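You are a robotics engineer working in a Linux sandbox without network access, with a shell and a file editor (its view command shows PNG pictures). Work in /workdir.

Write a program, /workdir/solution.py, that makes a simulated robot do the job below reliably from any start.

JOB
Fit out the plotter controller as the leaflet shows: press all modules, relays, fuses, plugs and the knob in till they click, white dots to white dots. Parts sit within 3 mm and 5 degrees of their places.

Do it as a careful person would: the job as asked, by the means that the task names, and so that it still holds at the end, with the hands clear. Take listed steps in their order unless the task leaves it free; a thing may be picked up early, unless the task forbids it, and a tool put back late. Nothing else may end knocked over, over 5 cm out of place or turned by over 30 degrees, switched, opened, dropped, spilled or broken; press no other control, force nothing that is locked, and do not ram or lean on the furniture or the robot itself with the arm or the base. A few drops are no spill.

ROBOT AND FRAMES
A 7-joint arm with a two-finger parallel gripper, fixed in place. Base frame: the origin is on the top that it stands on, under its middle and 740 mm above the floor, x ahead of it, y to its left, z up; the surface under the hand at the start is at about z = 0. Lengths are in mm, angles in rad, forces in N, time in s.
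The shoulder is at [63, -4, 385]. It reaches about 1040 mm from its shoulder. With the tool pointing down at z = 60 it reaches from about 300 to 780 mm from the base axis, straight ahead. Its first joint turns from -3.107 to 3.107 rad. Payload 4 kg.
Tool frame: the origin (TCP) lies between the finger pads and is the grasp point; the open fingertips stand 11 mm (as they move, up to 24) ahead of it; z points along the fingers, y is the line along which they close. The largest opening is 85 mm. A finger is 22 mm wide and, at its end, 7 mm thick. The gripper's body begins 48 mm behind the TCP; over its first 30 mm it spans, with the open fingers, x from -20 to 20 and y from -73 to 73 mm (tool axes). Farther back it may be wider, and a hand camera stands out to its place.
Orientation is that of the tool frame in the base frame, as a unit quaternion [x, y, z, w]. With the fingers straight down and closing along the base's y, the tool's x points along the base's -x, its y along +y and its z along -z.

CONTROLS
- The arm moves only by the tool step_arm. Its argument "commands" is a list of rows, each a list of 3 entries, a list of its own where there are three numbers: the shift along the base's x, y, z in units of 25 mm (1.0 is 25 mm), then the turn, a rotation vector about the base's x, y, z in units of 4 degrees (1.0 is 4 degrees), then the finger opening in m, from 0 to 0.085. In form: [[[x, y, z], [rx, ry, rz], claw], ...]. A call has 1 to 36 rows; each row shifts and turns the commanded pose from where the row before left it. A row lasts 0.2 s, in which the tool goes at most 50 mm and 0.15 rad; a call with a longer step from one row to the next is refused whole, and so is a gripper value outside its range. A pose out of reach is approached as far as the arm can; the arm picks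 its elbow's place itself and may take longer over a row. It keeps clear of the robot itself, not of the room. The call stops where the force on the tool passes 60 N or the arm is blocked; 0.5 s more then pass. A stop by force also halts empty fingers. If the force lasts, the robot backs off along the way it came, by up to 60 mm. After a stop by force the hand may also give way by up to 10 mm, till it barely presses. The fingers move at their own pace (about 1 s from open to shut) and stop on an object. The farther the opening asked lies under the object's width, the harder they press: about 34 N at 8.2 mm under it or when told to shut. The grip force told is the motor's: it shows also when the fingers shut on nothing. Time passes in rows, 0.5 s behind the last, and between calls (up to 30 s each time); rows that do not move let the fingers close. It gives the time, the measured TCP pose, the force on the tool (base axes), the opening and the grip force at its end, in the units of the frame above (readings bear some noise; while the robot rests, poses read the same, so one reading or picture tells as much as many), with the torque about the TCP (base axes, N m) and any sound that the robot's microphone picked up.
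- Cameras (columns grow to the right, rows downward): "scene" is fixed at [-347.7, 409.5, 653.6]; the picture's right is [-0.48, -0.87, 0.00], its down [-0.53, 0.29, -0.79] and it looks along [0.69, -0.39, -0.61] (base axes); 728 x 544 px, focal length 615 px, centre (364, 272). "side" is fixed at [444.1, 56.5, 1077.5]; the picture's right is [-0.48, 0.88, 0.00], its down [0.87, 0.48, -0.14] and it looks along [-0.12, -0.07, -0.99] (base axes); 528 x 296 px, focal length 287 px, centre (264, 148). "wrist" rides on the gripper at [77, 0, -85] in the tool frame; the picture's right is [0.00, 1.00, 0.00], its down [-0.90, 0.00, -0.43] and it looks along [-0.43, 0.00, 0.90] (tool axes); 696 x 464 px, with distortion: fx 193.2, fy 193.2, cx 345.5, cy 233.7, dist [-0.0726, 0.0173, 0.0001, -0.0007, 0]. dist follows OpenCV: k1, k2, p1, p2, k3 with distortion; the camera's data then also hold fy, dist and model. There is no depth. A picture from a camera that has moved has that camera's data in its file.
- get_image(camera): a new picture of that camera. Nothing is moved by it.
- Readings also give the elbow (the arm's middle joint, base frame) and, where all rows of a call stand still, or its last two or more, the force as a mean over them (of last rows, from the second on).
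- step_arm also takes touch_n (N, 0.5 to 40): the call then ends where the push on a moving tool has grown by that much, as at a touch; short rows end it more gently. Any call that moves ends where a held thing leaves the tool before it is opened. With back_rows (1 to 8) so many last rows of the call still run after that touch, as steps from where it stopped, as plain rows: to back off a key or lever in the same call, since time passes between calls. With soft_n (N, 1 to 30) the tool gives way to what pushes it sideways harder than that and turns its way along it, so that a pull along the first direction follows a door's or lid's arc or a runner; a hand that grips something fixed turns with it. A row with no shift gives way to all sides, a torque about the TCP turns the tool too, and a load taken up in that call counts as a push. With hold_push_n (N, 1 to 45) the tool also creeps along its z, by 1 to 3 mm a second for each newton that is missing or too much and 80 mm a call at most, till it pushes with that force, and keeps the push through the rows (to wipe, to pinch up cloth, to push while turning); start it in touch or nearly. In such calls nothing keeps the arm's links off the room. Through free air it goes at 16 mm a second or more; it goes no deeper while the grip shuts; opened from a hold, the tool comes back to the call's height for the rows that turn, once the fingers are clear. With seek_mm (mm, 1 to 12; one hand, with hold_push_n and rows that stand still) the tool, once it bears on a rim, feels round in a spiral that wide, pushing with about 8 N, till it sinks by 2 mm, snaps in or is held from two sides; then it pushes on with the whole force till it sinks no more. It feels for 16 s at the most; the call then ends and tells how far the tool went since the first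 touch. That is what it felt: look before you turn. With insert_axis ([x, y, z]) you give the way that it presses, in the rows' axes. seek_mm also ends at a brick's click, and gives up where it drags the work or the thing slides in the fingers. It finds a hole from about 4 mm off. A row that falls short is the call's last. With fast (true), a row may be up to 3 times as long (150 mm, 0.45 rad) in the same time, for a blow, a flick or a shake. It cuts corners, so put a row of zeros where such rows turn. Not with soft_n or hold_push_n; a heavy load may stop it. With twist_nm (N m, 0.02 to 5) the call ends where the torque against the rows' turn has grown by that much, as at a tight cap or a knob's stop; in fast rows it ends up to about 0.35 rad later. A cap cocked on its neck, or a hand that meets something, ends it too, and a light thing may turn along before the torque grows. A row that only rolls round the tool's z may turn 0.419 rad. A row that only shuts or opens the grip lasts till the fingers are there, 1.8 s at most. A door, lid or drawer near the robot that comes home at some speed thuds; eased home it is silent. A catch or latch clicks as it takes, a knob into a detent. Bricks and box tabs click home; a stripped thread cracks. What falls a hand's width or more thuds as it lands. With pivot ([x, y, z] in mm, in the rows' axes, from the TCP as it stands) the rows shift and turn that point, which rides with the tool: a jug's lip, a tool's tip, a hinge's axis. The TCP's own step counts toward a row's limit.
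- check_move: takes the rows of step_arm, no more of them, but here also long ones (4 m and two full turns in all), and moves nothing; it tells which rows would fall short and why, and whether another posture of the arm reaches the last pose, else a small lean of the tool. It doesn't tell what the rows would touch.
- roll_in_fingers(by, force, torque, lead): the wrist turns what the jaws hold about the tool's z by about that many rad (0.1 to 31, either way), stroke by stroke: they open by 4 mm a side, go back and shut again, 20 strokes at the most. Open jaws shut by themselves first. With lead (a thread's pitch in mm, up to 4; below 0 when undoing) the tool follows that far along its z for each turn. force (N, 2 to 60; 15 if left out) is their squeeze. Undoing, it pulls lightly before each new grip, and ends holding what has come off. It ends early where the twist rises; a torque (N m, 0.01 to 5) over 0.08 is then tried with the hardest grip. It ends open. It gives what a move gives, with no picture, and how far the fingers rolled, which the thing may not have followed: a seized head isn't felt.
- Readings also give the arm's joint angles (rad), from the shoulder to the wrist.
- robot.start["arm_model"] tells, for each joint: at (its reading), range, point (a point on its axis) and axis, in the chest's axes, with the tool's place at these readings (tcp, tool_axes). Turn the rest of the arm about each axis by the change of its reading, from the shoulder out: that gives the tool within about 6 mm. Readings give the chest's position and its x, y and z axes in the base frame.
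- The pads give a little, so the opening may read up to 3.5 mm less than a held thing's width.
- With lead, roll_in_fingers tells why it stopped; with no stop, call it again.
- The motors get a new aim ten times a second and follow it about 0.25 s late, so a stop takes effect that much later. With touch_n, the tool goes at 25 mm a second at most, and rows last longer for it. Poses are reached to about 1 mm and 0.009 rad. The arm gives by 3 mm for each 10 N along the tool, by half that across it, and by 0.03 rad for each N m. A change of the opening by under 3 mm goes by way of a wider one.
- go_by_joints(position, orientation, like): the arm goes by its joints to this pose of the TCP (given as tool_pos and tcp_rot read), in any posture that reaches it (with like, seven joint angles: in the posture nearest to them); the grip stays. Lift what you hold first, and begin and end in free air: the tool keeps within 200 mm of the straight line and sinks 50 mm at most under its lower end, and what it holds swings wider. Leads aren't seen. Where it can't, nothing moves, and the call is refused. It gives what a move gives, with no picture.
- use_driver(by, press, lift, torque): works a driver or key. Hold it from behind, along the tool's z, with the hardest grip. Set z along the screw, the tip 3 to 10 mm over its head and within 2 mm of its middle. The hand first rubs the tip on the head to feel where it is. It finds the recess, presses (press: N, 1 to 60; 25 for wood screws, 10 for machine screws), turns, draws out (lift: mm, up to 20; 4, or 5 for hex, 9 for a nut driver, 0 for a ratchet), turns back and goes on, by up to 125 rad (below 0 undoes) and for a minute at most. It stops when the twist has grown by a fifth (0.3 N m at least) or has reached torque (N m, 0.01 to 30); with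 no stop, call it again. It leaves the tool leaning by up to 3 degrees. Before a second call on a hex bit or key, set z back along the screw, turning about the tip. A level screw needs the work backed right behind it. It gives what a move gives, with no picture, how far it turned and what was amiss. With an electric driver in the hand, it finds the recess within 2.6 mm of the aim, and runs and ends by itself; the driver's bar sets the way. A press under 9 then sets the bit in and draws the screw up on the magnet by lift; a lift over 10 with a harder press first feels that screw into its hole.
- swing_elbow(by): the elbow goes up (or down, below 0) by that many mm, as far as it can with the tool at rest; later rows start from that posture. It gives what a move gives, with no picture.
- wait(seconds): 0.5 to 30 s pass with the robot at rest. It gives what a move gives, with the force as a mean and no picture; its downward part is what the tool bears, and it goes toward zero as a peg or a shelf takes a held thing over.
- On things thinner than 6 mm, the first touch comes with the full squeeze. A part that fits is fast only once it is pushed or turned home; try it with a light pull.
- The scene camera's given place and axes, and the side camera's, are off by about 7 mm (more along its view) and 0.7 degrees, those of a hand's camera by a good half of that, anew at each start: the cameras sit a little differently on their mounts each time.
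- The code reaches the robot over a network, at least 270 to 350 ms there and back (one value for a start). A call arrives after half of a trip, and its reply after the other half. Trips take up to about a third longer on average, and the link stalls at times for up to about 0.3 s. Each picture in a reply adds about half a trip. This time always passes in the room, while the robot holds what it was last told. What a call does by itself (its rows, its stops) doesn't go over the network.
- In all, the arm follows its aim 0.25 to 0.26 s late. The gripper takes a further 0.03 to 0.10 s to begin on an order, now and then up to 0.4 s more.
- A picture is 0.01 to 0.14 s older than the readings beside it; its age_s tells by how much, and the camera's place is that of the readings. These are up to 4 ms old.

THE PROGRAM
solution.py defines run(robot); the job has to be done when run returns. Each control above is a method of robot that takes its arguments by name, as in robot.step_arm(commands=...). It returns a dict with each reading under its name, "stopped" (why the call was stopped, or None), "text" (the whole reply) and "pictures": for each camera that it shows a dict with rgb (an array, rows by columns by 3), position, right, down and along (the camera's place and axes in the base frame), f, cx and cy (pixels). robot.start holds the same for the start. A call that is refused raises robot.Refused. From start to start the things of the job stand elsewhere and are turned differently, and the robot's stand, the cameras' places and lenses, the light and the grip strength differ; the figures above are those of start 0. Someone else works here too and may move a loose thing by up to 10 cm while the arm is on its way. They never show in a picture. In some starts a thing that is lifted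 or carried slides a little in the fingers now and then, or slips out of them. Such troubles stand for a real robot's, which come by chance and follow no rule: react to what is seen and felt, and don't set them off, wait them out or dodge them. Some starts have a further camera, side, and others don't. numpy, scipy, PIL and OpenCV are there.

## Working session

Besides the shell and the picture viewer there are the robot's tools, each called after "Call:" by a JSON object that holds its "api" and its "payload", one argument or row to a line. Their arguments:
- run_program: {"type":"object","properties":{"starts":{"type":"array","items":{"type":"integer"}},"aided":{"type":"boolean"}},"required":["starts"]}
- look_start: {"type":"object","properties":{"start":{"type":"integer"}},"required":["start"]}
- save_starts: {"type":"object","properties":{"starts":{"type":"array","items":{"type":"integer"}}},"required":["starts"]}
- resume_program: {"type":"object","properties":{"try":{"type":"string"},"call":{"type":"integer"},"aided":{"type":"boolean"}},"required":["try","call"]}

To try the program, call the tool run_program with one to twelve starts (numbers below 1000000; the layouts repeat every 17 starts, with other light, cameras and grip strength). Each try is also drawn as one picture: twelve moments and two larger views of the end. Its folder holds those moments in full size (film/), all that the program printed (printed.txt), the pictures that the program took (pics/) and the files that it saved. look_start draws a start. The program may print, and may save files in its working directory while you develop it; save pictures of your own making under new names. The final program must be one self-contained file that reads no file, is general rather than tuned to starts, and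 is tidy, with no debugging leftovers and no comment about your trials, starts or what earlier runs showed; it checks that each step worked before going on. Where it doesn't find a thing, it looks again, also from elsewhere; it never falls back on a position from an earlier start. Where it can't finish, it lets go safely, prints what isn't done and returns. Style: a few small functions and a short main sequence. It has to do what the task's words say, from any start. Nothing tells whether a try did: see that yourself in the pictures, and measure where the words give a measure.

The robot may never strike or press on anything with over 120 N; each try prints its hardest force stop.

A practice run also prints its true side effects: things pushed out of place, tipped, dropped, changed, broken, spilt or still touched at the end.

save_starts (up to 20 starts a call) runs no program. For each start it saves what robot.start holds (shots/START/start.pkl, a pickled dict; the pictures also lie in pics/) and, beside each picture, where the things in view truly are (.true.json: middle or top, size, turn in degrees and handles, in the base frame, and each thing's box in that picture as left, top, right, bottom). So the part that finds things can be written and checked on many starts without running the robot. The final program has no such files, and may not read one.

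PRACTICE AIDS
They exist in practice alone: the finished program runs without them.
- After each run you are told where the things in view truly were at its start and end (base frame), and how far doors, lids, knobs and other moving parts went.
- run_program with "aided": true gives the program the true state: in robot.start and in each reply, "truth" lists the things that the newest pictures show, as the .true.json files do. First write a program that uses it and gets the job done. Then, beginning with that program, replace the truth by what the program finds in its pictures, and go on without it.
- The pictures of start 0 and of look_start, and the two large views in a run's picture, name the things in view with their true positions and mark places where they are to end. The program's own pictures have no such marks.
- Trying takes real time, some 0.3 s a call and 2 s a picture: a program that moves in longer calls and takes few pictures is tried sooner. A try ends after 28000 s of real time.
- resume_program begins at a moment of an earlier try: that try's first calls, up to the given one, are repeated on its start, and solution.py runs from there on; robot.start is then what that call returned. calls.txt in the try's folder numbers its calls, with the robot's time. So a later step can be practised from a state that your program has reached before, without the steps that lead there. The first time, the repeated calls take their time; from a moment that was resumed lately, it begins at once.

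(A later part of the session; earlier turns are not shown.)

View /workdir/tmp/a.png

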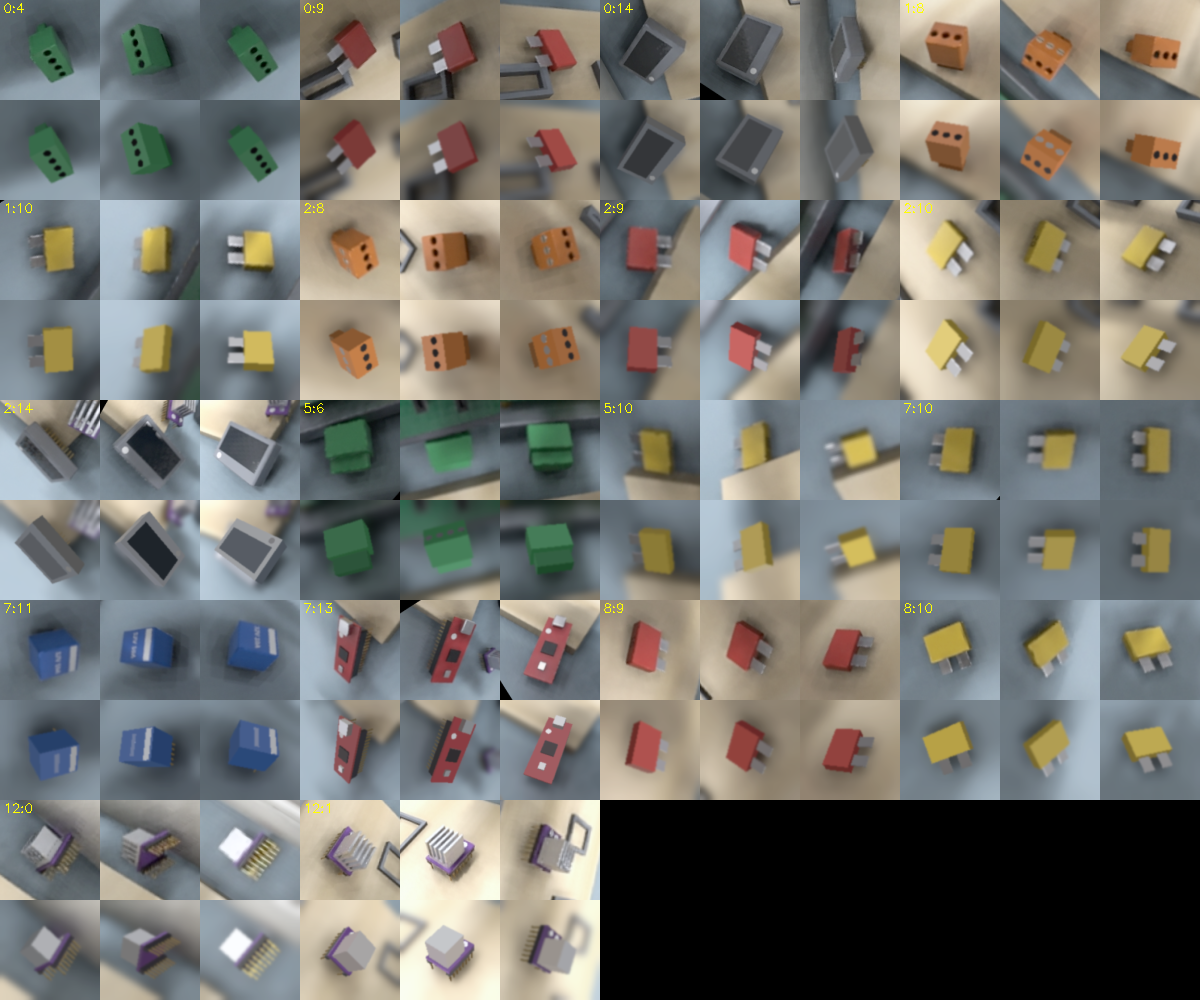

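```bash
cd /workdir && ls && wc -l src/*.py dev/*.py *.py && cat src/a_base.py src/b_things.py
```

```text
ba.py
body.py
build.py
dev
devlib.py
dump.py
ev1.py
fitdim.py
geo.py
kin.py
lib.py
mock.py
mont.py
pics
runs
shots
solution.py
src
start0
t1.py
t2.py
t3.py
tmp
viz.py
   163 src/a_base.py
   114 src/b_things.py
   194 src/c_arm.py
   130 src/d_see.py
   124 src/e_fit.py
   102 src/f_parts.py
    67 src/g_bench.py
    29 dev/e1.py
    21 dev/e2.py
    26 dev/e3.py
    31 dev/hooks.py
    20 dev/room.py
    44 ba.py
    11 body.py
     6 build.py
    65 devlib.py
    10 dump.py
    22 ev1.py
    25 fitdim.py
    38 geo.py
    16 kin.py
   894 lib.py
    60 mock.py
    17 mont.py
   894 solution.py
     8 t1.py
    11 t2.py
     9 t3.py
    31 viz.py
  3182 total
"""Fits out the plotter controller: finds each part, stands it up if need be, and presses it into its socket.

Lengths are in mm, forces in N and angles in degrees, except for joint angles. A pose is a 4 x 4 matrix.
"""
import contextlib
import itertools
from dataclasses import dataclass, field

import cv2
import numpy as np
from scipy.optimize import least_squares
from scipy.spatial.transform import Rotation

X, Y, Z = np.eye(3)


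class Setback(Exception):
    """A step did not work out; the caller looks again and tries anew."""


# ---------------------------------------------------------------- geometry

def unit(v):
    return v / np.maximum(np.linalg.norm(v, axis=-1, keepdims=True), 1e-9)


def make_pose(axes, origin):
    axes, origin = np.asarray(axes, float), np.asarray(origin, float)
    pose = np.zeros(np.broadcast_shapes(axes.shape[:-2], origin.shape[:-1]) + (4, 4))
    pose[..., :3, :3], pose[..., :3, 3], pose[..., 3, 3] = axes, origin, 1
    return pose


def shift(by):
    return make_pose(np.eye(3), by)


def turn(axis, degrees=1.0):
    vectors = np.radians(degrees)[..., None] * np.asarray(axis, float)
    axes = Rotation.from_rotvec(vectors.reshape(-1, 3)).as_matrix()
    return make_pose(axes.reshape(vectors.shape + (3,)), np.zeros(3))


def flat_pose(place):
    """The pose on the table for (x, y, yaw)."""
    place = np.asarray(place, float)
    return shift(place * (1, 1, 0)) @ turn(Z, place[..., 2])


def nudged(pose, step):
    """The pose shifted by step[:3] and turned about its own origin by step[3:], both in base axes."""
    return make_pose(turn(step[3:])[:3, :3] @ pose[:3, :3], pose[:3, 3] + step[:3])


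def step_between(start, goal):
    spin = Rotation.from_matrix(goal[:3, :3] @ start[:3, :3].T).as_rotvec(degrees=True)
    return np.r_[goal[:3, 3] - start[:3, 3], spin]


def apply(pose, points):
    return np.asarray(points, float) @ np.swapaxes(pose[..., :3, :3], -1, -2) + pose[..., None, :3, 3]


def heading(v):
    return np.degrees(np.arctan2(v[..., 1], v[..., 0]))


def grid(*axes):
    return np.stack(np.meshgrid(*axes, indexing='ij'), -1).reshape(-1, len(axes)).astype(float)


inverse = np.linalg.inv


@dataclass
class Boxes:
    """Oriented boxes, for telling what would touch what."""
    poses: np.ndarray
    halves: np.ndarray

    def __add__(self, other):
        return Boxes(np.concatenate([self.poses, other.poses]), np.concatenate([self.halves, other.halves]))

    def distances(self, points):
        """From each point to each box."""
        axes, origins = self.poses[:, :3, :3], self.poses[:, :3, 3]
        local = np.tensordot(points, axes, (-1, 1)) - np.einsum('bi,bij->bj', origins, axes)
        outside = np.abs(local) - self.halves
        return np.linalg.norm(np.maximum(outside, 0), axis=-1) + np.minimum(outside.max(-1), 0)

    def gaps(self, movers, poses, limit):
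        """For each pose of the movers, their least gap to these boxes, up to the limit."""
        placed = poses[:, None] @ movers.poses
        near = self.distances(placed[..., :3, 3]) < np.linalg.norm(movers.halves, axis=1)[:, None] + limit
        pose, mover, box = np.nonzero(near)
        relative = inverse(self.poses)[box] @ placed[pose, mover]
        own = np.swapaxes(relative[:, :3, :3], 1, 2)
        axes = np.concatenate([np.broadcast_to(np.eye(3), own.shape), own]
                              + [unit(np.cross(own, edge) + 1e-6) for edge in (X, Y, Z)], 1)
        apart = (np.abs(axes @ relative[:, :3, 3:]) - np.abs(axes) @ self.halves[box, :, None]
                 - np.abs(axes @ relative[:, :3, :3]) @ movers.halves[mover, :, None])
        least = np.full(len(poses), float(limit))
        np.minimum.at(least, pose, apart[..., 0].max(1, initial=-np.inf))
        return least


def box(material, x, y, z, round_about=-1):
    """A solid; each span is (from, to) or a half width about zero. It is a cylinder if given an axis."""
    spans = [span if isinstance(span, tuple) else (-span, span) for span in (x, y, z)]
    return material, np.sort(spans), round_about


def about(middle, half):
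    return middle - half, middle + half


def ring(material, x, y, half_x, half_y, wall, z):
    return ([box(material, about(x + side * (half_x - wall / 2), wall / 2), about(y, half_y), z) for side in (-1, 1)]
            + [box(material, about(x, half_x), about(y + side * (half_y - wall / 2), wall / 2), z) for side in (-1, 1)])


def disc(material, x, y, radius, z):
    return box(material, about(x, radius), about(y, radius), z, 2)


class Model:
    """A rigid thing made of boxes and cylinders."""

    def __init__(self, solids):
        names, spans, round_about = zip(*solids)
        self.solids, self.spans, self.round_about = solids, np.array(spans, float), np.array(round_about)
        self.materials, self.made_of = np.unique(names, return_inverse=True)
        self.low, self.high = self.spans[..., 0].min(0), self.spans[..., 1].max(0)
        self.middle, self.radius = (self.low + self.high) / 2, np.linalg.norm(self.high - self.low) / 2

    def shifted(self, by):
        return [(name, spans + np.array(by)[:, None], axis) for name, spans, axis in self.solids]

    def boxes(self, pose=np.eye(4), margin=0.0):
        return Boxes(pose @ shift(self.spans.mean(2)), np.ptp(self.spans, axis=2) / 2 + margin)

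    def hull(self, pose=np.eye(4), margin=0.0):
        return Boxes(pose @ shift([self.middle]), np.array([(self.high - self.low) / 2 + margin]))

    def cast(self, origin, rays):
        """For unit rays from one point: how far they go, and the face hit (3 * material + axis; -1 for none)."""
        rays, ends = np.float32(rays + 1e-7), np.float32(self.spans - origin[:, None])
        grazing = (ends[..., 0] * ends[..., 1]).sum(1)
        solid, ray = np.nonzero(ends.mean(2) @ rays.T > np.where(grazing > 0, np.abs(grazing) ** 0.5, -np.inf)[:, None])
        (low, high), ways = ends.T.take(solid, 2), rays.T.take(ray, 1)
        enter, leave = np.minimum(low / ways, high / ways), np.maximum(low / ways, high / ways)
        for axis in set(self.round_about) - {-1}:
            across = np.ix_([axis - 1, axis - 2], self.round_about[solid] == axis)
            (u, v), (du, dv) = (low[across] + high[across]) / 2, ways[across]
            inside = (du * du + dv * dv) * (high[across][0] - u) ** 2 - (u * dv - v * du) ** 2
            root = np.sign(inside) * np.sqrt(np.abs(inside))
            enter[across], leave[across] = ((u * du + v * dv + side * root) / (du * du + dv * dv) for side in (-1, 1))
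        reach = enter.max(0)
        hits = np.flatnonzero((reach < leave.min(0)) & (reach > 0))
        hits = hits[np.argsort(-reach[hits])]
        depth, face = np.full(len(rays), np.inf, np.float32), np.full(len(rays), -1)
        depth[ray[hits]], face[ray[hits]] = reach[hits], 3 * self.made_of[solid[hits]] + enter[:, hits].argmax(0)
        return depth, face

# ---------------------------------------------------------------- what the things look like

COLOURS = dict(table=(130, 151, 166), wood=(200, 184, 156), grey=(95, 97, 105), white=(215, 215, 215),
               black=(25, 25, 27), pcb=(38, 98, 62), print=(100, 130, 108), ink=(35, 60, 45), green=(55, 150, 80),
               orange=(205, 110, 50), red=(175, 55, 55), yellow=(210, 175, 55), blue=(45, 90, 175),
               purple=(90, 50, 125), metal=(150, 148, 148), gold=(150, 125, 75), screen=(35, 38, 42), text=(115, 140, 190))
COLOURS.update({'dark ' + name: 0.75 * np.array(COLOURS[name]) for name in ('green', 'orange')})

LEAFLET_LEAN = turn(X, 60)
LEAFLET = Model([box('white', 210, (0, 300), (-2, 0))]
                + [box(name, x, y, (0, 0.1)) for name, x, y in (
                    ('ink', (-190, -115), (198, 238)), ('ink', (-78, 26), (22, 77)), ('ink', (77, 176), (12, 79)),
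                    ('print', (-86, -14), (195, 232)), ('print', (2, 66), (184, 216)), ('print', (114, 190), (195, 235)),
                    ('print', (-200, -132), (99, 150)), ('print', (-65, 182), (99, 161)), ('print', (-200, -101), (10, 75)))])
LEAFLET_STAND = Model([box('white', 210, (3, 155), (0, 3))])
BIN = Model([box('white', (-305, 0), (0, 462), (0, 78))])
BIN_SIGHT = Model([box('white', (-6, 0), (0, 462), (0, 75)), box('white', (-150, 0), (0, 6), (0, 75)),
                   box('table', (-5, 22), (-40, 440), (-1, 0)), box('table', (-100, 22), (-40, 5), (-1, 0))])
WALLS = Model([box('wall', (-500, 1300), (480, 700), (0, 1500)), box('wall', (1070, 1300), (-600, 700), (0, 1500))])
TABLE = Model([box('table', 2000, 2000, (-50, 0))])

TRAY_TOP = 9.0
TRAY_SIGHT = Model([box('wood', 115, 120, (0, TRAY_TOP)), box('table', 135, 140, (-1, 0))])
WORKPLACE = Model([box('wood', about(x, 115), 120, (0, TRAY_TOP)) for x in (-262, 262)]
                  + [box('pcb', 85, about(15, 75), (0, 20)), box('table', (-410, 480), (-260, 170), (-1, 0))]
                  + [box('white', 190, about(180 + z * 0.58, 20), about(z, 1)) for z in (35, 100, 165, 230)])
NESTS = ([(x, 78.5, 10.4, 13, 3) for x in (-78, -26, 26, 78)] + [(-55, -5, 22, 11.7, 3), (46, -5, 16.2, 15, 3)],
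         [(x, 78.5, 13, 7, 5) for x in (-78, -26, 26, 78)] + [(-78, 5, 10.5, 7, 5)]
         + [(x, 5, 11.6, 4.7, 6.3) for x in (-10, 50.5)] + [(x, -70, 9.3, 10.8, 4) for x in (-70, -10)])
TRAYS = [Model([box('wood', 115, 120, (0, TRAY_TOP))]
               + [wall for *nest, height in nests for wall in ring('grey', *nest, 2.5, (TRAY_TOP, TRAY_TOP + height))])
         for nests in NESTS]


@dataclass(eq=False)
class Kind:
    """A kind of part. Its origin lies amid the tips of its pins, and its axes are the board's when it is fitted."""
    name: str
    colour: str
    model: Model
    socket: Model
    places: list
    depth: float
    spins: tuple = (0,)
    rests: tuple = ((0, 0), (90, 0), (-90, 0), (0, 90), (0, -90), (180, 0))


def pins(xs, ys, length):
    return [box('gold', about(x, 0.35), about(y, 0.35), (0, length)) for x in xs for y in ys]


def row(count, pitch=2.54):
    return (np.arange(count) - (count - 1) / 2) * pitch


def plug(name, colour, poles, places):
    half = 2.5 * poles
    return Kind(name, colour, Model(
        [box(colour, half, 6, (7.9, 22)), box('dark ' + colour, half - 1.5, 3, (0, 7.9))]
        + [disc('black', x, 1, 1.65, (21, 22.02)) for x in row(poles, 5.08)]
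        + [box('metal', about(x, 1.9), (-6.02, -5), about(16, 1.9), 1) for x in row(poles, 5.08)]),
        Model(ring(colour, 0, 0, half + 0.9, 4.85, 1.5, (0, 9.5))), places, 7.9)


def fuse(colour, place):
    return Kind(colour + ' fuse', colour, Model(
        [box(colour, 9.4, 2.4, (6.6, 18.7))] + [box('metal', about(x, 2.4), 0.4, (0, 6.6)) for x in (-4.65, 4.65)]),
        Model([box('black', 9.15, 2.45, (0, 9.2)), box(colour, 13.6, 6.5, (0, 0.02))]), [place], 6.6, (0, 180), ((90, 0),))


MOTOR_PLUG = plug('motor plug', 'green', 4, [(x, 54) for x in (-80, -38, 4, 46)])
POWER_PLUG = plug('power plug', 'orange', 3, [(86, 54)])
DRIVER = Kind('driver', 'purple', Model(
    [box('purple', 7.5, 10.15, (8.6, 10.3)), box('metal', 6, (-4, 9), (10.3, 21.8)),
     disc('white', -3.1, -7.5, 1.9, (10, 10.32)), disc('white', 3.6, -7.6, 1.4, (10, 11.3))]
    + [box('black', about(x, 1.15), 10.1, (6.1, 8.6)) for x in (-6.35, 6.35)] + pins((-6.35, 6.35), row(8), 6.1)),
    Model([box('black', about(x, 1.85), 10.8, (0, 8.2)) for x in (-6.35, 6.35)]
          + [disc('black', 0, 3, 2.8, (0, 7.5)), disc('white', -3, -14.7, 2.3, (0, 0.02))]),
    [(x, 10) for x in (-80, -38, 4, 46)], 6.1, rests=((0, 0), (96, 0), (-118, 0), (0, 98), (0, -98), (180, 0)))
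PROCESSOR = Kind('processor', 'red', Model(
    [box('red', 22.4, 8.9, (12.7, 14.3)), box('metal', (-22.9, -15.4), 3.7, (14.3, 18.3)),
     disc('white', -11, -5, 1.95, (14, 14.32)), box('metal', about(14.4, 2.2), 2, (14.3, 15.8)),
     box('black', about(1.4, 4.5), 4.5, (14.3, 15.3))]
    + [box('black', 18.8, about(y, 1.25), (6.6, 12.7)) for y in (-7.62, 7.62)] + pins(row(15), (-7.62, 7.62), 6.6)),
    Model([box('black', 19.6, about(y, 1.85), (0, 8.1)) for y in (-7.62, 7.62)] + [disc('white', -11, -13.5, 2.3, (0, 0.02))]),
    [(-76, -42)], 6.3)
DISPLAY = Kind('display', 'black', Model(
    [box('grey', 19.8, 13.7, (6, 15.9)), box('screen', 17, (-7, 10.8), (15, 15.92)), disc('white', -14.2, -10.4, 1.9, (15, 15.92))]
    + pins(row(10), [11], 6) + pins(row(4), [-11], 6)),
    Model([box('black', 13.2, about(11, 1.95), (0, 8.1)), box('black', 5.6, about(-11, 1.95), (0, 8.1)),
           disc('white', -14, -18, 2.3, (0, 0.02))]), [(-18, -42)], 6)
RELAY = Kind('relay', 'blue', Model(
    [box('blue', 7.45, 9.3, (6.5, 21.8)), box('white', 7, (5.2, 8.2), (21, 21.82)), box('text', 5.2, (-2.6, -0.4), (21, 21.82))]
    + pins(row(5), [6.5], 6.5) + pins(row(2), [-6.5], 6.5)),
    Model([box('black', 6.95, about(6.5, 1.95), (0, 8.1)), box('black', 3.15, about(-6.5, 1.95), (0, 8.1)),
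           box('white', 7.6, about(12, 1.55), (0, 0.02))]), [(56, -44), (88, -44)], 6.5)
KNOB = Kind('knob', 'black', Model([disc('black', 0, 0, 9.1, (0, 15.9)), disc('metal', 0, 0, 8, (15, 16.1))]),
            Model([box('metal', 5.5, 5.5, (0, 6)), disc('metal', 0, 0, 4.3, (6, 10)), disc('metal', 0, 0, 2.9, (10, 22))]),
            [(25, -44)], 11, tuple(range(0, 360, 15)), ((0, 0), (90, 0), (180, 0)))
LEAFLET_ORDER = (MOTOR_PLUG, POWER_PLUG, DRIVER, fuse('yellow', (86, -10)), fuse('red', (86, 22)),
                 PROCESSOR, DISPLAY, RELAY, KNOB)

PCB = 20.0
BOARD_BASE = Model([box('grey', 115, 80, (0, 10)), box('pcb', 105, 70, (10, PCB))])
BOARD = Model(BOARD_BASE.solids + [solid for kind in LEAFLET_ORDER for place in kind.places
                                   for solid in kind.socket.shifted((*place, PCB))])
DOTS = [(x, -4.7, PCB, 2.3) for x in (-83, -41, 1, 43)] + [(-32, -59.9, PCB, 2.3)]
SCREWS = [(x, y, PCB + 0.9, 2.5) for x in (-100, 100) for y in (-65, 65)]
VIAS = [(x, y, PCB, 0.8) for x, y in (
    (-87.3, 39.3), (-43.6, 41.6), (19.1, 40.6), (7.8, 31.3), (34.5, 33.8), (56.9, 40.8), (-67.6, -12), (-56.8, -1.3),
    (-19.8, -5), (3.6, -27.7), (5.7, -33.9), (5.4, -43.1), (-46.3, -48.9), (45, -24.3), (60.7, -14.8), (-97, -27.7),
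    (-65.3, 11.1), (-63.7, 20.8))]
MARKS = np.array(DOTS + SCREWS + VIAS)
```

```bash
cd /workdir && cat src/c_arm.py src/d_see.py
```

```text
# ---------------------------------------------------------------- the arm and its hand

SHOULDER, UPPER_ARM, FOREARM, WRIST_TO_TCP = np.array([60, 0, 384.8]), 420.8, 314.4, 309.5
CAMERA_MOUNT = shift((76.9, 0, -84.7)) @ turn(Y, -25.5) @ turn(Z, 90)
POINTING_DOWN = turn(Y, 180)
STAND = Model([box('plate', (-90, 120), (-128, 212), (70, 100)), box('foot', (-95, 105), 95, (0, 70)),
               box('column', about(60, 45), 45, (100, 300)), box('pole', about(-52, 30), about(172, 30), (100, 1500)),
               box('flange', about(-52, 44), about(172, 44), (100, 115)), box('head', about(-52, 90), about(172, 90), (790, 1500))])


def tip_reach(opening):
    """How far the fingertips stand ahead of the TCP."""
    return np.sqrt(57.15 ** 2 - (opening / 2 - 5.2) ** 2) - 32.95


def hand_model(opening):
    """The pads exactly, the rest with room to spare."""
    tip, inner = tip_reach(opening), opening / 2
    solids = [box(name, width, (side * inner, side * (inner + thick)), (tip - back, tip - front))
              for name, width, thick, back, front in (('pad', 11, 7, 38, 0), ('finger', 11, 15, 42, 6),
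                                                      ('knuckle', 17, 34, 62, 38)) for side in (-1, 1)]
    return Model(solids + [box('links', 22, min(inner + 56, 77), (-100, tip - 56)), box('body', 41, 43, (-215, -92)),
                           box('connector', (-59, -30), 24, (-128, -76)), box('camera', (38, 103), 18, (-128, -76)),
                           box('sensor', (30, 84), 54, (-168, -124))])


class Kinematics:
    def __init__(self, start):
        model = start['arm_model']
        chest = np.array(start['chest position'])
        self.rest, self.axes = np.array(model['at']), unit(np.array(model['axis']))
        self.points, self.limits = np.array(model['point']) + chest, np.array(model['range'])
        self.tool = make_pose(Rotation.from_matrix(np.transpose(model['tool_axes'])).as_matrix(), model['tcp'] + chest)

    def forward(self, joints):
        """The tool's pose and the joints' places for each row of joint angles."""
        chain, places = np.eye(4), []
        for point, axis, angle in zip(self.points, self.axes, np.degrees(joints - self.rest).T):
            chain = chain @ shift(point) @ turn(axis, angle) @ shift(-point)
            places.append(apply(chain, [point])[:, 0])
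        return chain @ self.tool, np.stack(places, 1)

    @staticmethod
    def backward(poses, swivel, flipped):
        """Joint angles with the elbow swung out by swivel, leaving aside the links' small sideways offsets."""
        def euler(m, near):
            angles = np.stack([np.arctan2(m[:, 1, 2], m[:, 0, 2]), np.arccos(np.clip(m[:, 2, 2], -1, 1)),
                               np.arctan2(m[:, 2, 1], -m[:, 2, 0])], 1)
            other = np.cos(angles[:, 0] - near) < 0
            angles[other] = angles[other] * (1, -1, 1) + (np.pi, 0, np.pi)
            return (angles + np.pi) % (2 * np.pi) - np.pi

        wrist = poses[:, :3, 3] - WRIST_TO_TCP * poses[:, :3, 2] - SHOULDER
        span, bearing = np.linalg.norm(wrist, axis=1), heading(wrist)
        bend = np.arccos(np.clip((span ** 2 - UPPER_ARM ** 2 - FOREARM ** 2) / (2 * UPPER_ARM * FOREARM), -1, 1))
        lean = np.arccos(wrist[:, 2] / span) - np.arctan2(FOREARM * np.sin(bend), UPPER_ARM + FOREARM * np.cos(bend))
        upper = turn(unit(wrist), swivel) @ turn(Z, bearing) @ turn(Y, np.degrees(lean))
        hand = np.swapaxes(upper @ turn(Y, np.degrees(bend)), 1, 2) @ poses @ turn(Z, 180)
        return np.c_[euler(upper, np.radians(bearing)) * (1, 1, -1), bend, euler(hand, np.pi * flipped) * (-1, 1, -1)]

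    def pulled(self, joints, pose):
        """The posture near these joint angles that comes closest to the pose."""
        for _ in range(12):
            here, *moved = self.forward(joints + np.r_[np.zeros((1, 7)), 1e-3 * np.eye(7)])[0]
            weights = np.repeat((1, 5), 3)
            slopes = np.transpose([step_between(here, there) * weights for there in moved]) * 1e3
            step = slopes.T @ np.linalg.solve(slopes @ slopes.T + 400 * np.eye(6), step_between(here, pose) * weights)
            joints = np.clip(joints + step / max(1, 4 * np.abs(step).max()), *(self.limits + (0.06, -0.06)).T)
            joints[3] = max(joints[3], 0.3)
        return joints

    def slack(self, joints):
        """How far the tightest joint is from its end, or the elbow from being stretched."""
        room = np.minimum(joints - self.limits[:, 0], self.limits[:, 1] - joints)
        room[..., 3] = np.minimum(2 * room[..., 3], joints[..., 3] - 0.25)
        return room.min(-1)

    @staticmethod
    def link_gaps(places, obstacles):
        """How far the links stay from the obstacles, and the wrist from the shoulder."""
        share = np.linspace(0.2, 1, 7)[:, None, None]
        beads = np.concatenate([places[:, a] + share * (places[:, b] - places[:, a]) for a, b in ((1, 3), (3, 5), (5, 6))])
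        column = SHOULDER * (1, 1, 0) + np.clip(beads[13:, :, 2:], 100, SHOULDER[2]) * Z
        return np.minimum(obstacles.distances(beads).min((0, 2)) - 52, np.linalg.norm(beads[13:] - column, axis=2).min(0) - 115)

    def postures(self, paths, obstacles, current):
        """For each path of poses, the cost of the best posture along it (inf for none) and its first joint angles."""
        costs, chosen = np.full(len(paths), np.inf), np.zeros((len(paths), 7))
        if not len(paths):
            return costs, chosen
        for swivel, flipped in itertools.product((0, 12, -12, 25, -25, 40, -40, 55, -55, 70, -70), (0, 1)):
            joints = self.backward(paths.reshape(-1, 4, 4), swivel, flipped).reshape(len(paths), -1, 7)
            slack = self.slack(joints).min(1)
            nimble = np.hypot(np.sin(joints[..., 5]), 0.5 * np.cos(joints[..., 4])).min(1)
            cost = (abs(swivel) / 40 + 0.05 * np.abs(joints[:, 0] - current).max(1)
                    + 5 * np.maximum(0.3 - slack, 0) + 5 * np.maximum(0.35 - nimble, 0))
            smooth = np.abs(np.diff(joints, axis=1)).max((1, 2), initial=0) < 0.7
            rows = np.flatnonzero((slack > 0.08) & smooth & (cost < costs))
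            if len(rows):
                gaps = self.link_gaps(self.forward(joints[rows].reshape(-1, 7))[1], obstacles)
                rows = rows[gaps.reshape(len(rows), -1).min(1) > 15]
                costs[rows], chosen[rows] = cost[rows], joints[rows, 0]
        return costs, chosen

    def route(self, start, goal, hand, obstacles):
        """Postures from start to goal such that turning the joints evenly between them touches nothing."""
        def gaps(joints):
            poses, places = self.forward(joints)
            return np.minimum(obstacles.gaps(hand, poses, 18), self.link_gaps(places, obstacles) + 8)

        nodes = [start, goal]
        for joints, pose in zip((start, goal), self.forward(np.array(nodes))[0]):
            outward = unit((pose[:3, 3] - SHOULDER) * (1, 1, 0))
            for by in (40 * Z, 110 * Z, 260 * Z, -90 * pose[:3, 2], 120 * (outward + Z), 120 * (Z - outward)):
                nodes.append(self.pulled(joints, shift(by) @ pose))
            nodes += [np.r_[np.radians(heading(outward)), 0.1, 0, 1.5, other[4:]] for other in (start, goal)]
        nodes += [np.r_[0.7 * joints[0], joints[1:]] for joints in nodes]
        nodes = np.array(nodes)
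        lengths = np.abs(nodes[:, None] - nodes).max(2) + 0.3 * np.abs(nodes[:, None] - nodes).sum(2) + 0.5
        needed = np.full(len(nodes), 17.0)
        needed[:2] = gaps(nodes[:2]) - 2
        reached, queue = {}, [(0.0, [0])]
        while queue and 1 not in reached:
            queue.sort(key=lambda entry: -entry[0] - (entry[1][-1] != 1) * lengths[entry[1][-1], 1])
            length, path = queue.pop()
            a, b = ([0] + path)[-2:]
            if b in reached:
                continue
            share = np.linspace(0, 1, int(12 * lengths[a, b]))
            if (gaps(nodes[a] + share[:, None] * (nodes[b] - nodes[a])) >= min(needed[a], needed[b])).all():
                reached[b] = path
                queue += [(length + lengths[b, c], path + [c]) for c in range(len(nodes)) if c not in reached]
        if 1 not in reached:
            raise Setback('no free way for the arm')
        return [joints for a, b in itertools.pairwise(nodes[reached[1]]) for joints in self.legs(a, b)]

    def legs(self, start, goal):
        """Splits a joint move until the tool neither strays far from the straight line nor sinks."""
        way = self.forward(np.linspace(start, goal, 15))[0][:, :3, 3]
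        if np.abs(way - np.linspace(way[0], way[-1], 15)).max() < 110 and way[:, 2].min() > way[[0, -1], 2].min() - 30:
            return [goal]
        return self.legs(start, (start + goal) / 2) + self.legs((start + goal) / 2, goal)


class Arm:
    """Moves the robot and keeps its newest readings."""

    def __init__(self, robot):
        self.robot, self.kinematics, self.mount = robot, Kinematics(robot.start), CAMERA_MOUNT
        self.read(robot.start)
        self.aim, self.asked = self.pose, min(self.opening, 85.0)

    def read(self, reply):
        self.pose = make_pose(Rotation.from_quat(reply['tcp_rot']).as_matrix(), reply['tool_pos'])
        self.joints, self.opening = np.array(reply['joint angles']), reply['grip_width']
        self.force = np.array(reply.get('mean force', reply['ft_force']))
        self.stopped, self.text = reply['stopped'], reply['text']
        if self.stopped:
            self.aim = self.pose

    def send(self, steps, **options):
        rows = [[(step[:3] / 25).tolist(), (step[3:] / 4).tolist(), float(self.asked) / 1000] for step in steps]
        self.read(self.robot.step_arm(commands=rows, **options))

    def glide(self, goal, pace=12.0, rest=1, **options):
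        """Goes straight to the goal, by pace mm a row."""
        step = step_between(self.aim, goal)
        count = int(min(max(np.linalg.norm(step[:3]) / pace, np.linalg.norm(step[3:]) / 4), 34 - rest)) + 1
        self.aim = goal
        self.send([step / count] * count + [np.zeros(6)] * rest, **options)

    def set_fingers(self, opening):
        self.asked = np.clip(opening, 0, 85)
        self.send([np.zeros(6)] * 3)

    def travel(self, pose, joints, obstacles, load=None):
        hand = hand_model(self.opening).boxes()
        goal = self.kinematics.pulled(joints, pose)
        for joints in self.kinematics.route(self.joints, goal, hand + load if load else hand, obstacles):
            aim = self.kinematics.forward(joints[None])[0][0]
            try:
                reply = self.robot.go_by_joints(position=aim[:3, 3].tolist(), like=joints.tolist(),
                                                orientation=Rotation.from_matrix(aim[:3, :3]).as_quat().tolist())
            except self.robot.Refused as refusal:
                raise Setback(str(refusal))
            self.aim = aim
            self.read(reply)
            if self.stopped:
                raise Setback(self.stopped)

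    def look(self):
        return View(self.robot.get_image(camera='wrist')['pictures']['wrist'], self.opening, self.mount)


# ---------------------------------------------------------------- pictures

def tones(rgb):
    """Log brightness, red against green, and yellow against blue."""
    return np.log(np.float32(rgb) + 12) @ np.float32([[1 / 3, 1, 0.5], [1 / 3, -1, 0.5], [1 / 3, 0, -1]])


def sample(image, pixels):
    """The image's values at (..., 2) pixels; zero outside of it."""
    flat = pixels.reshape(-1, 2).astype(np.float32)
    rows = np.resize(flat, (len(flat) // 1024 + 1, 1024, 2))
    values = cv2.remap(image, rows, None, cv2.INTER_LINEAR)
    return values.reshape((-1,) + image.shape[2:])[:len(flat)].reshape(pixels.shape[:-1] + image.shape[2:])


class View:
    """A picture; for the hand's camera, also give the fingers' opening and the camera's true mount."""

    def __init__(self, picture, opening=None, mount=CAMERA_MOUNT):
        axes = np.transpose([picture['right'], picture['down'], picture['along']])
        self.tool = make_pose(Rotation.from_matrix(axes).as_matrix(), picture['position']) @ inverse(CAMERA_MOUNT)
        self.camera, self.rgb = self.tool @ mount, np.float32(picture['rgb'])
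        self.focal = np.array([picture['f'], picture.get('fy', picture['f'])])
        self.centre, self.lens = np.array([picture['cx'], picture['cy']]), np.array(picture.get('dist', np.zeros(5)), float)
        self.free = np.pad(np.ones(self.rgb[4:, 4:, 0].shape, np.uint8), 2)
        if opening is not None:
            self.mask(hand_model(opening), self.tool)

    def mask(self, model, pose):
        """Leaves out what the model covers."""
        height, width = self.free.shape
        rays = self.rays(grid(np.arange(1.5, height, 4), np.arange(1.5, width, 4))[:, ::-1])
        _, face = model.cast((self.camera - pose)[:3, 3] @ pose[:3, :3], rays @ pose[:3, :3])
        self.free &= cv2.erode(cv2.resize(np.uint8(face < 0).reshape(height // 4, -1), (width, height)), np.ones((5, 5)))

    def rays(self, pixels):
        bent = (np.asarray(pixels, float) - self.centre) / self.focal
        flat = cv2.undistortPointsIter(bent[:, None], np.eye(3), self.lens, None, None, (cv2.TERM_CRITERIA_COUNT, 15, 0))
        return unit(np.c_[flat[:, 0], np.ones(len(flat))]) @ self.camera[:3, :3].T

    def project(self, points):
        local = (points - self.camera[:3, 3]) @ self.camera[:3, :3]
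        x, y = (np.clip(local[..., i] / np.maximum(local[..., 2], 1e-3), -4, 4) for i in (0, 1))
        k1, k2, p1, p2, k3 = self.lens
        square = x * x + y * y
        scale = 1 + square * (k1 + square * (k2 + square * k3)) + 2 * (p1 * y + p2 * x)
        return np.stack([x * scale + p2 * square, y * scale + p1 * square], -1) * self.focal + self.centre

    def shows(self, points):
        return sample(self.free, self.project(points)) > 0


# ---------------------------------------------------------------- finding the large things

def surface(model, spacing, facing=Z):
    """Points on the model as seen from afar, with their tones."""
    across = np.arange(-model.radius, model.radius, spacing)
    slanted = turn(facing, 17)[:3, :3] @ np.c_[np.cross(Y, facing), Y]
    eye = model.middle + 3000 * facing
    rays = unit(model.middle + grid(across, across) @ slanted.T - eye)
    depth, face = model.cast(eye, rays)
    hit = face >= 0
    return eye + depth[hit, None] * rays[hit], tones([COLOURS[model.materials[f // 3]] for f in face[hit]])


def likeness(points, expected, places, views, step):
    """For each (x, y, yaw), how well the pictures' tones at the points correlate with the expected ones."""
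    weights, total, count = np.float32((0.4, 1, 1)), 0, 0
    world = np.float32(apply(flat_pose(places), points))
    for view in views:
        pixels = view.project(world)
        seen = np.float32(sample(view.free, pixels))[..., None]
        blur = max(0.6, 0.3 * step * view.focal[0] / view.camera[2, 3])
        found = sample(cv2.GaussianBlur(tones(view.rgb), (0, 0), blur), pixels)
        number = seen.sum(1, keepdims=True) + 1e-3
        a, b = ((v - (v * seen).sum(1, keepdims=True) / number) * seen * weights for v in (found, expected))
        total, count = total + 2 * (a * b).sum((1, 2)), count + (a * a + b * b).sum((1, 2))
    return total / (count + 0.3 * len(points) * np.var(expected * weights, 0).sum())


def locate(points, expected, places, views, step):
    """The best of the places, refined on ever finer grids, with its likeness."""
    around = grid((-1, 0, 1), (-1, 0, 1), (-0.5, 0, 0.5))
    for keep in (12, 6, 3, 1, 1, 1, 1, 1):
        scores = np.concatenate([likeness(points, expected, some, views, step)
                                 for some in np.array_split(places, len(places) * len(points) // 500000 + 1)])
        best, step = places[np.argsort(-scores)[:keep]], step * 0.62
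        places = (best[:, None] + step * around).reshape(-1, 3)
    return flat_pose(best[0]), scores.max()


def places_in(frame, xs, ys, yaws):
    places = grid(xs, ys, yaws)
    return np.c_[apply(frame, places)[:, :2], places[:, 2] + heading(frame[:3, 0])]


def find_workplace(views):
    """The middle between the two trays, with y toward the leaflet."""
    points, expected = surface(WORKPLACE, 24)
    return locate(points, expected, grid(range(150, 660, 30), range(-600, 601, 30), range(0, 360, 10)), views, 30)


def find_board(views, near):
    places = places_in(near, range(-140, 141, 20), range(-140, 141, 20), range(0, 360, 12))
    return locate(*surface(Model(BOARD.solids + [box('table', 130, 95, (-1, 0))]), 7), places, views, 20)


def find_leaflet(views, workplace):
    points, expected = surface(LEAFLET, 14)
    places = places_in(workplace, range(-160, 161, 20), range(60, 321, 20), range(-16, 17, 8))
    return locate(apply(LEAFLET_LEAN, points), expected, places, views, 20)


def find_tray(views, leaflet, side):
    places = places_in(leaflet, side * np.arange(60, 480, 20), np.arange(-340, -60, 20), np.arange(-30, 31, 10))
    return locate(*surface(TRAY_SIGHT, 7), places, views, 20)


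def find_bin(views, leaflet):
    places = places_in(leaflet, np.arange(-620, -220, 12), np.arange(-420, -180, 16), (-4, 0, 4))
    return locate(*surface(BIN_SIGHT, 7, unit(X + Z)), places, views, 12)



def white_balance(views, leaflet):
    """The gains that make the leaflet's paper grey."""
    points = apply(leaflet @ LEAFLET_LEAN, surface(LEAFLET, 10)[0])
    white = np.percentile(np.concatenate([sample(view.rgb, view.project(points))[view.shows(points)] for view in views]), 75, 0)
    return np.clip(white.mean() / white, 0.85, 1.15)
```

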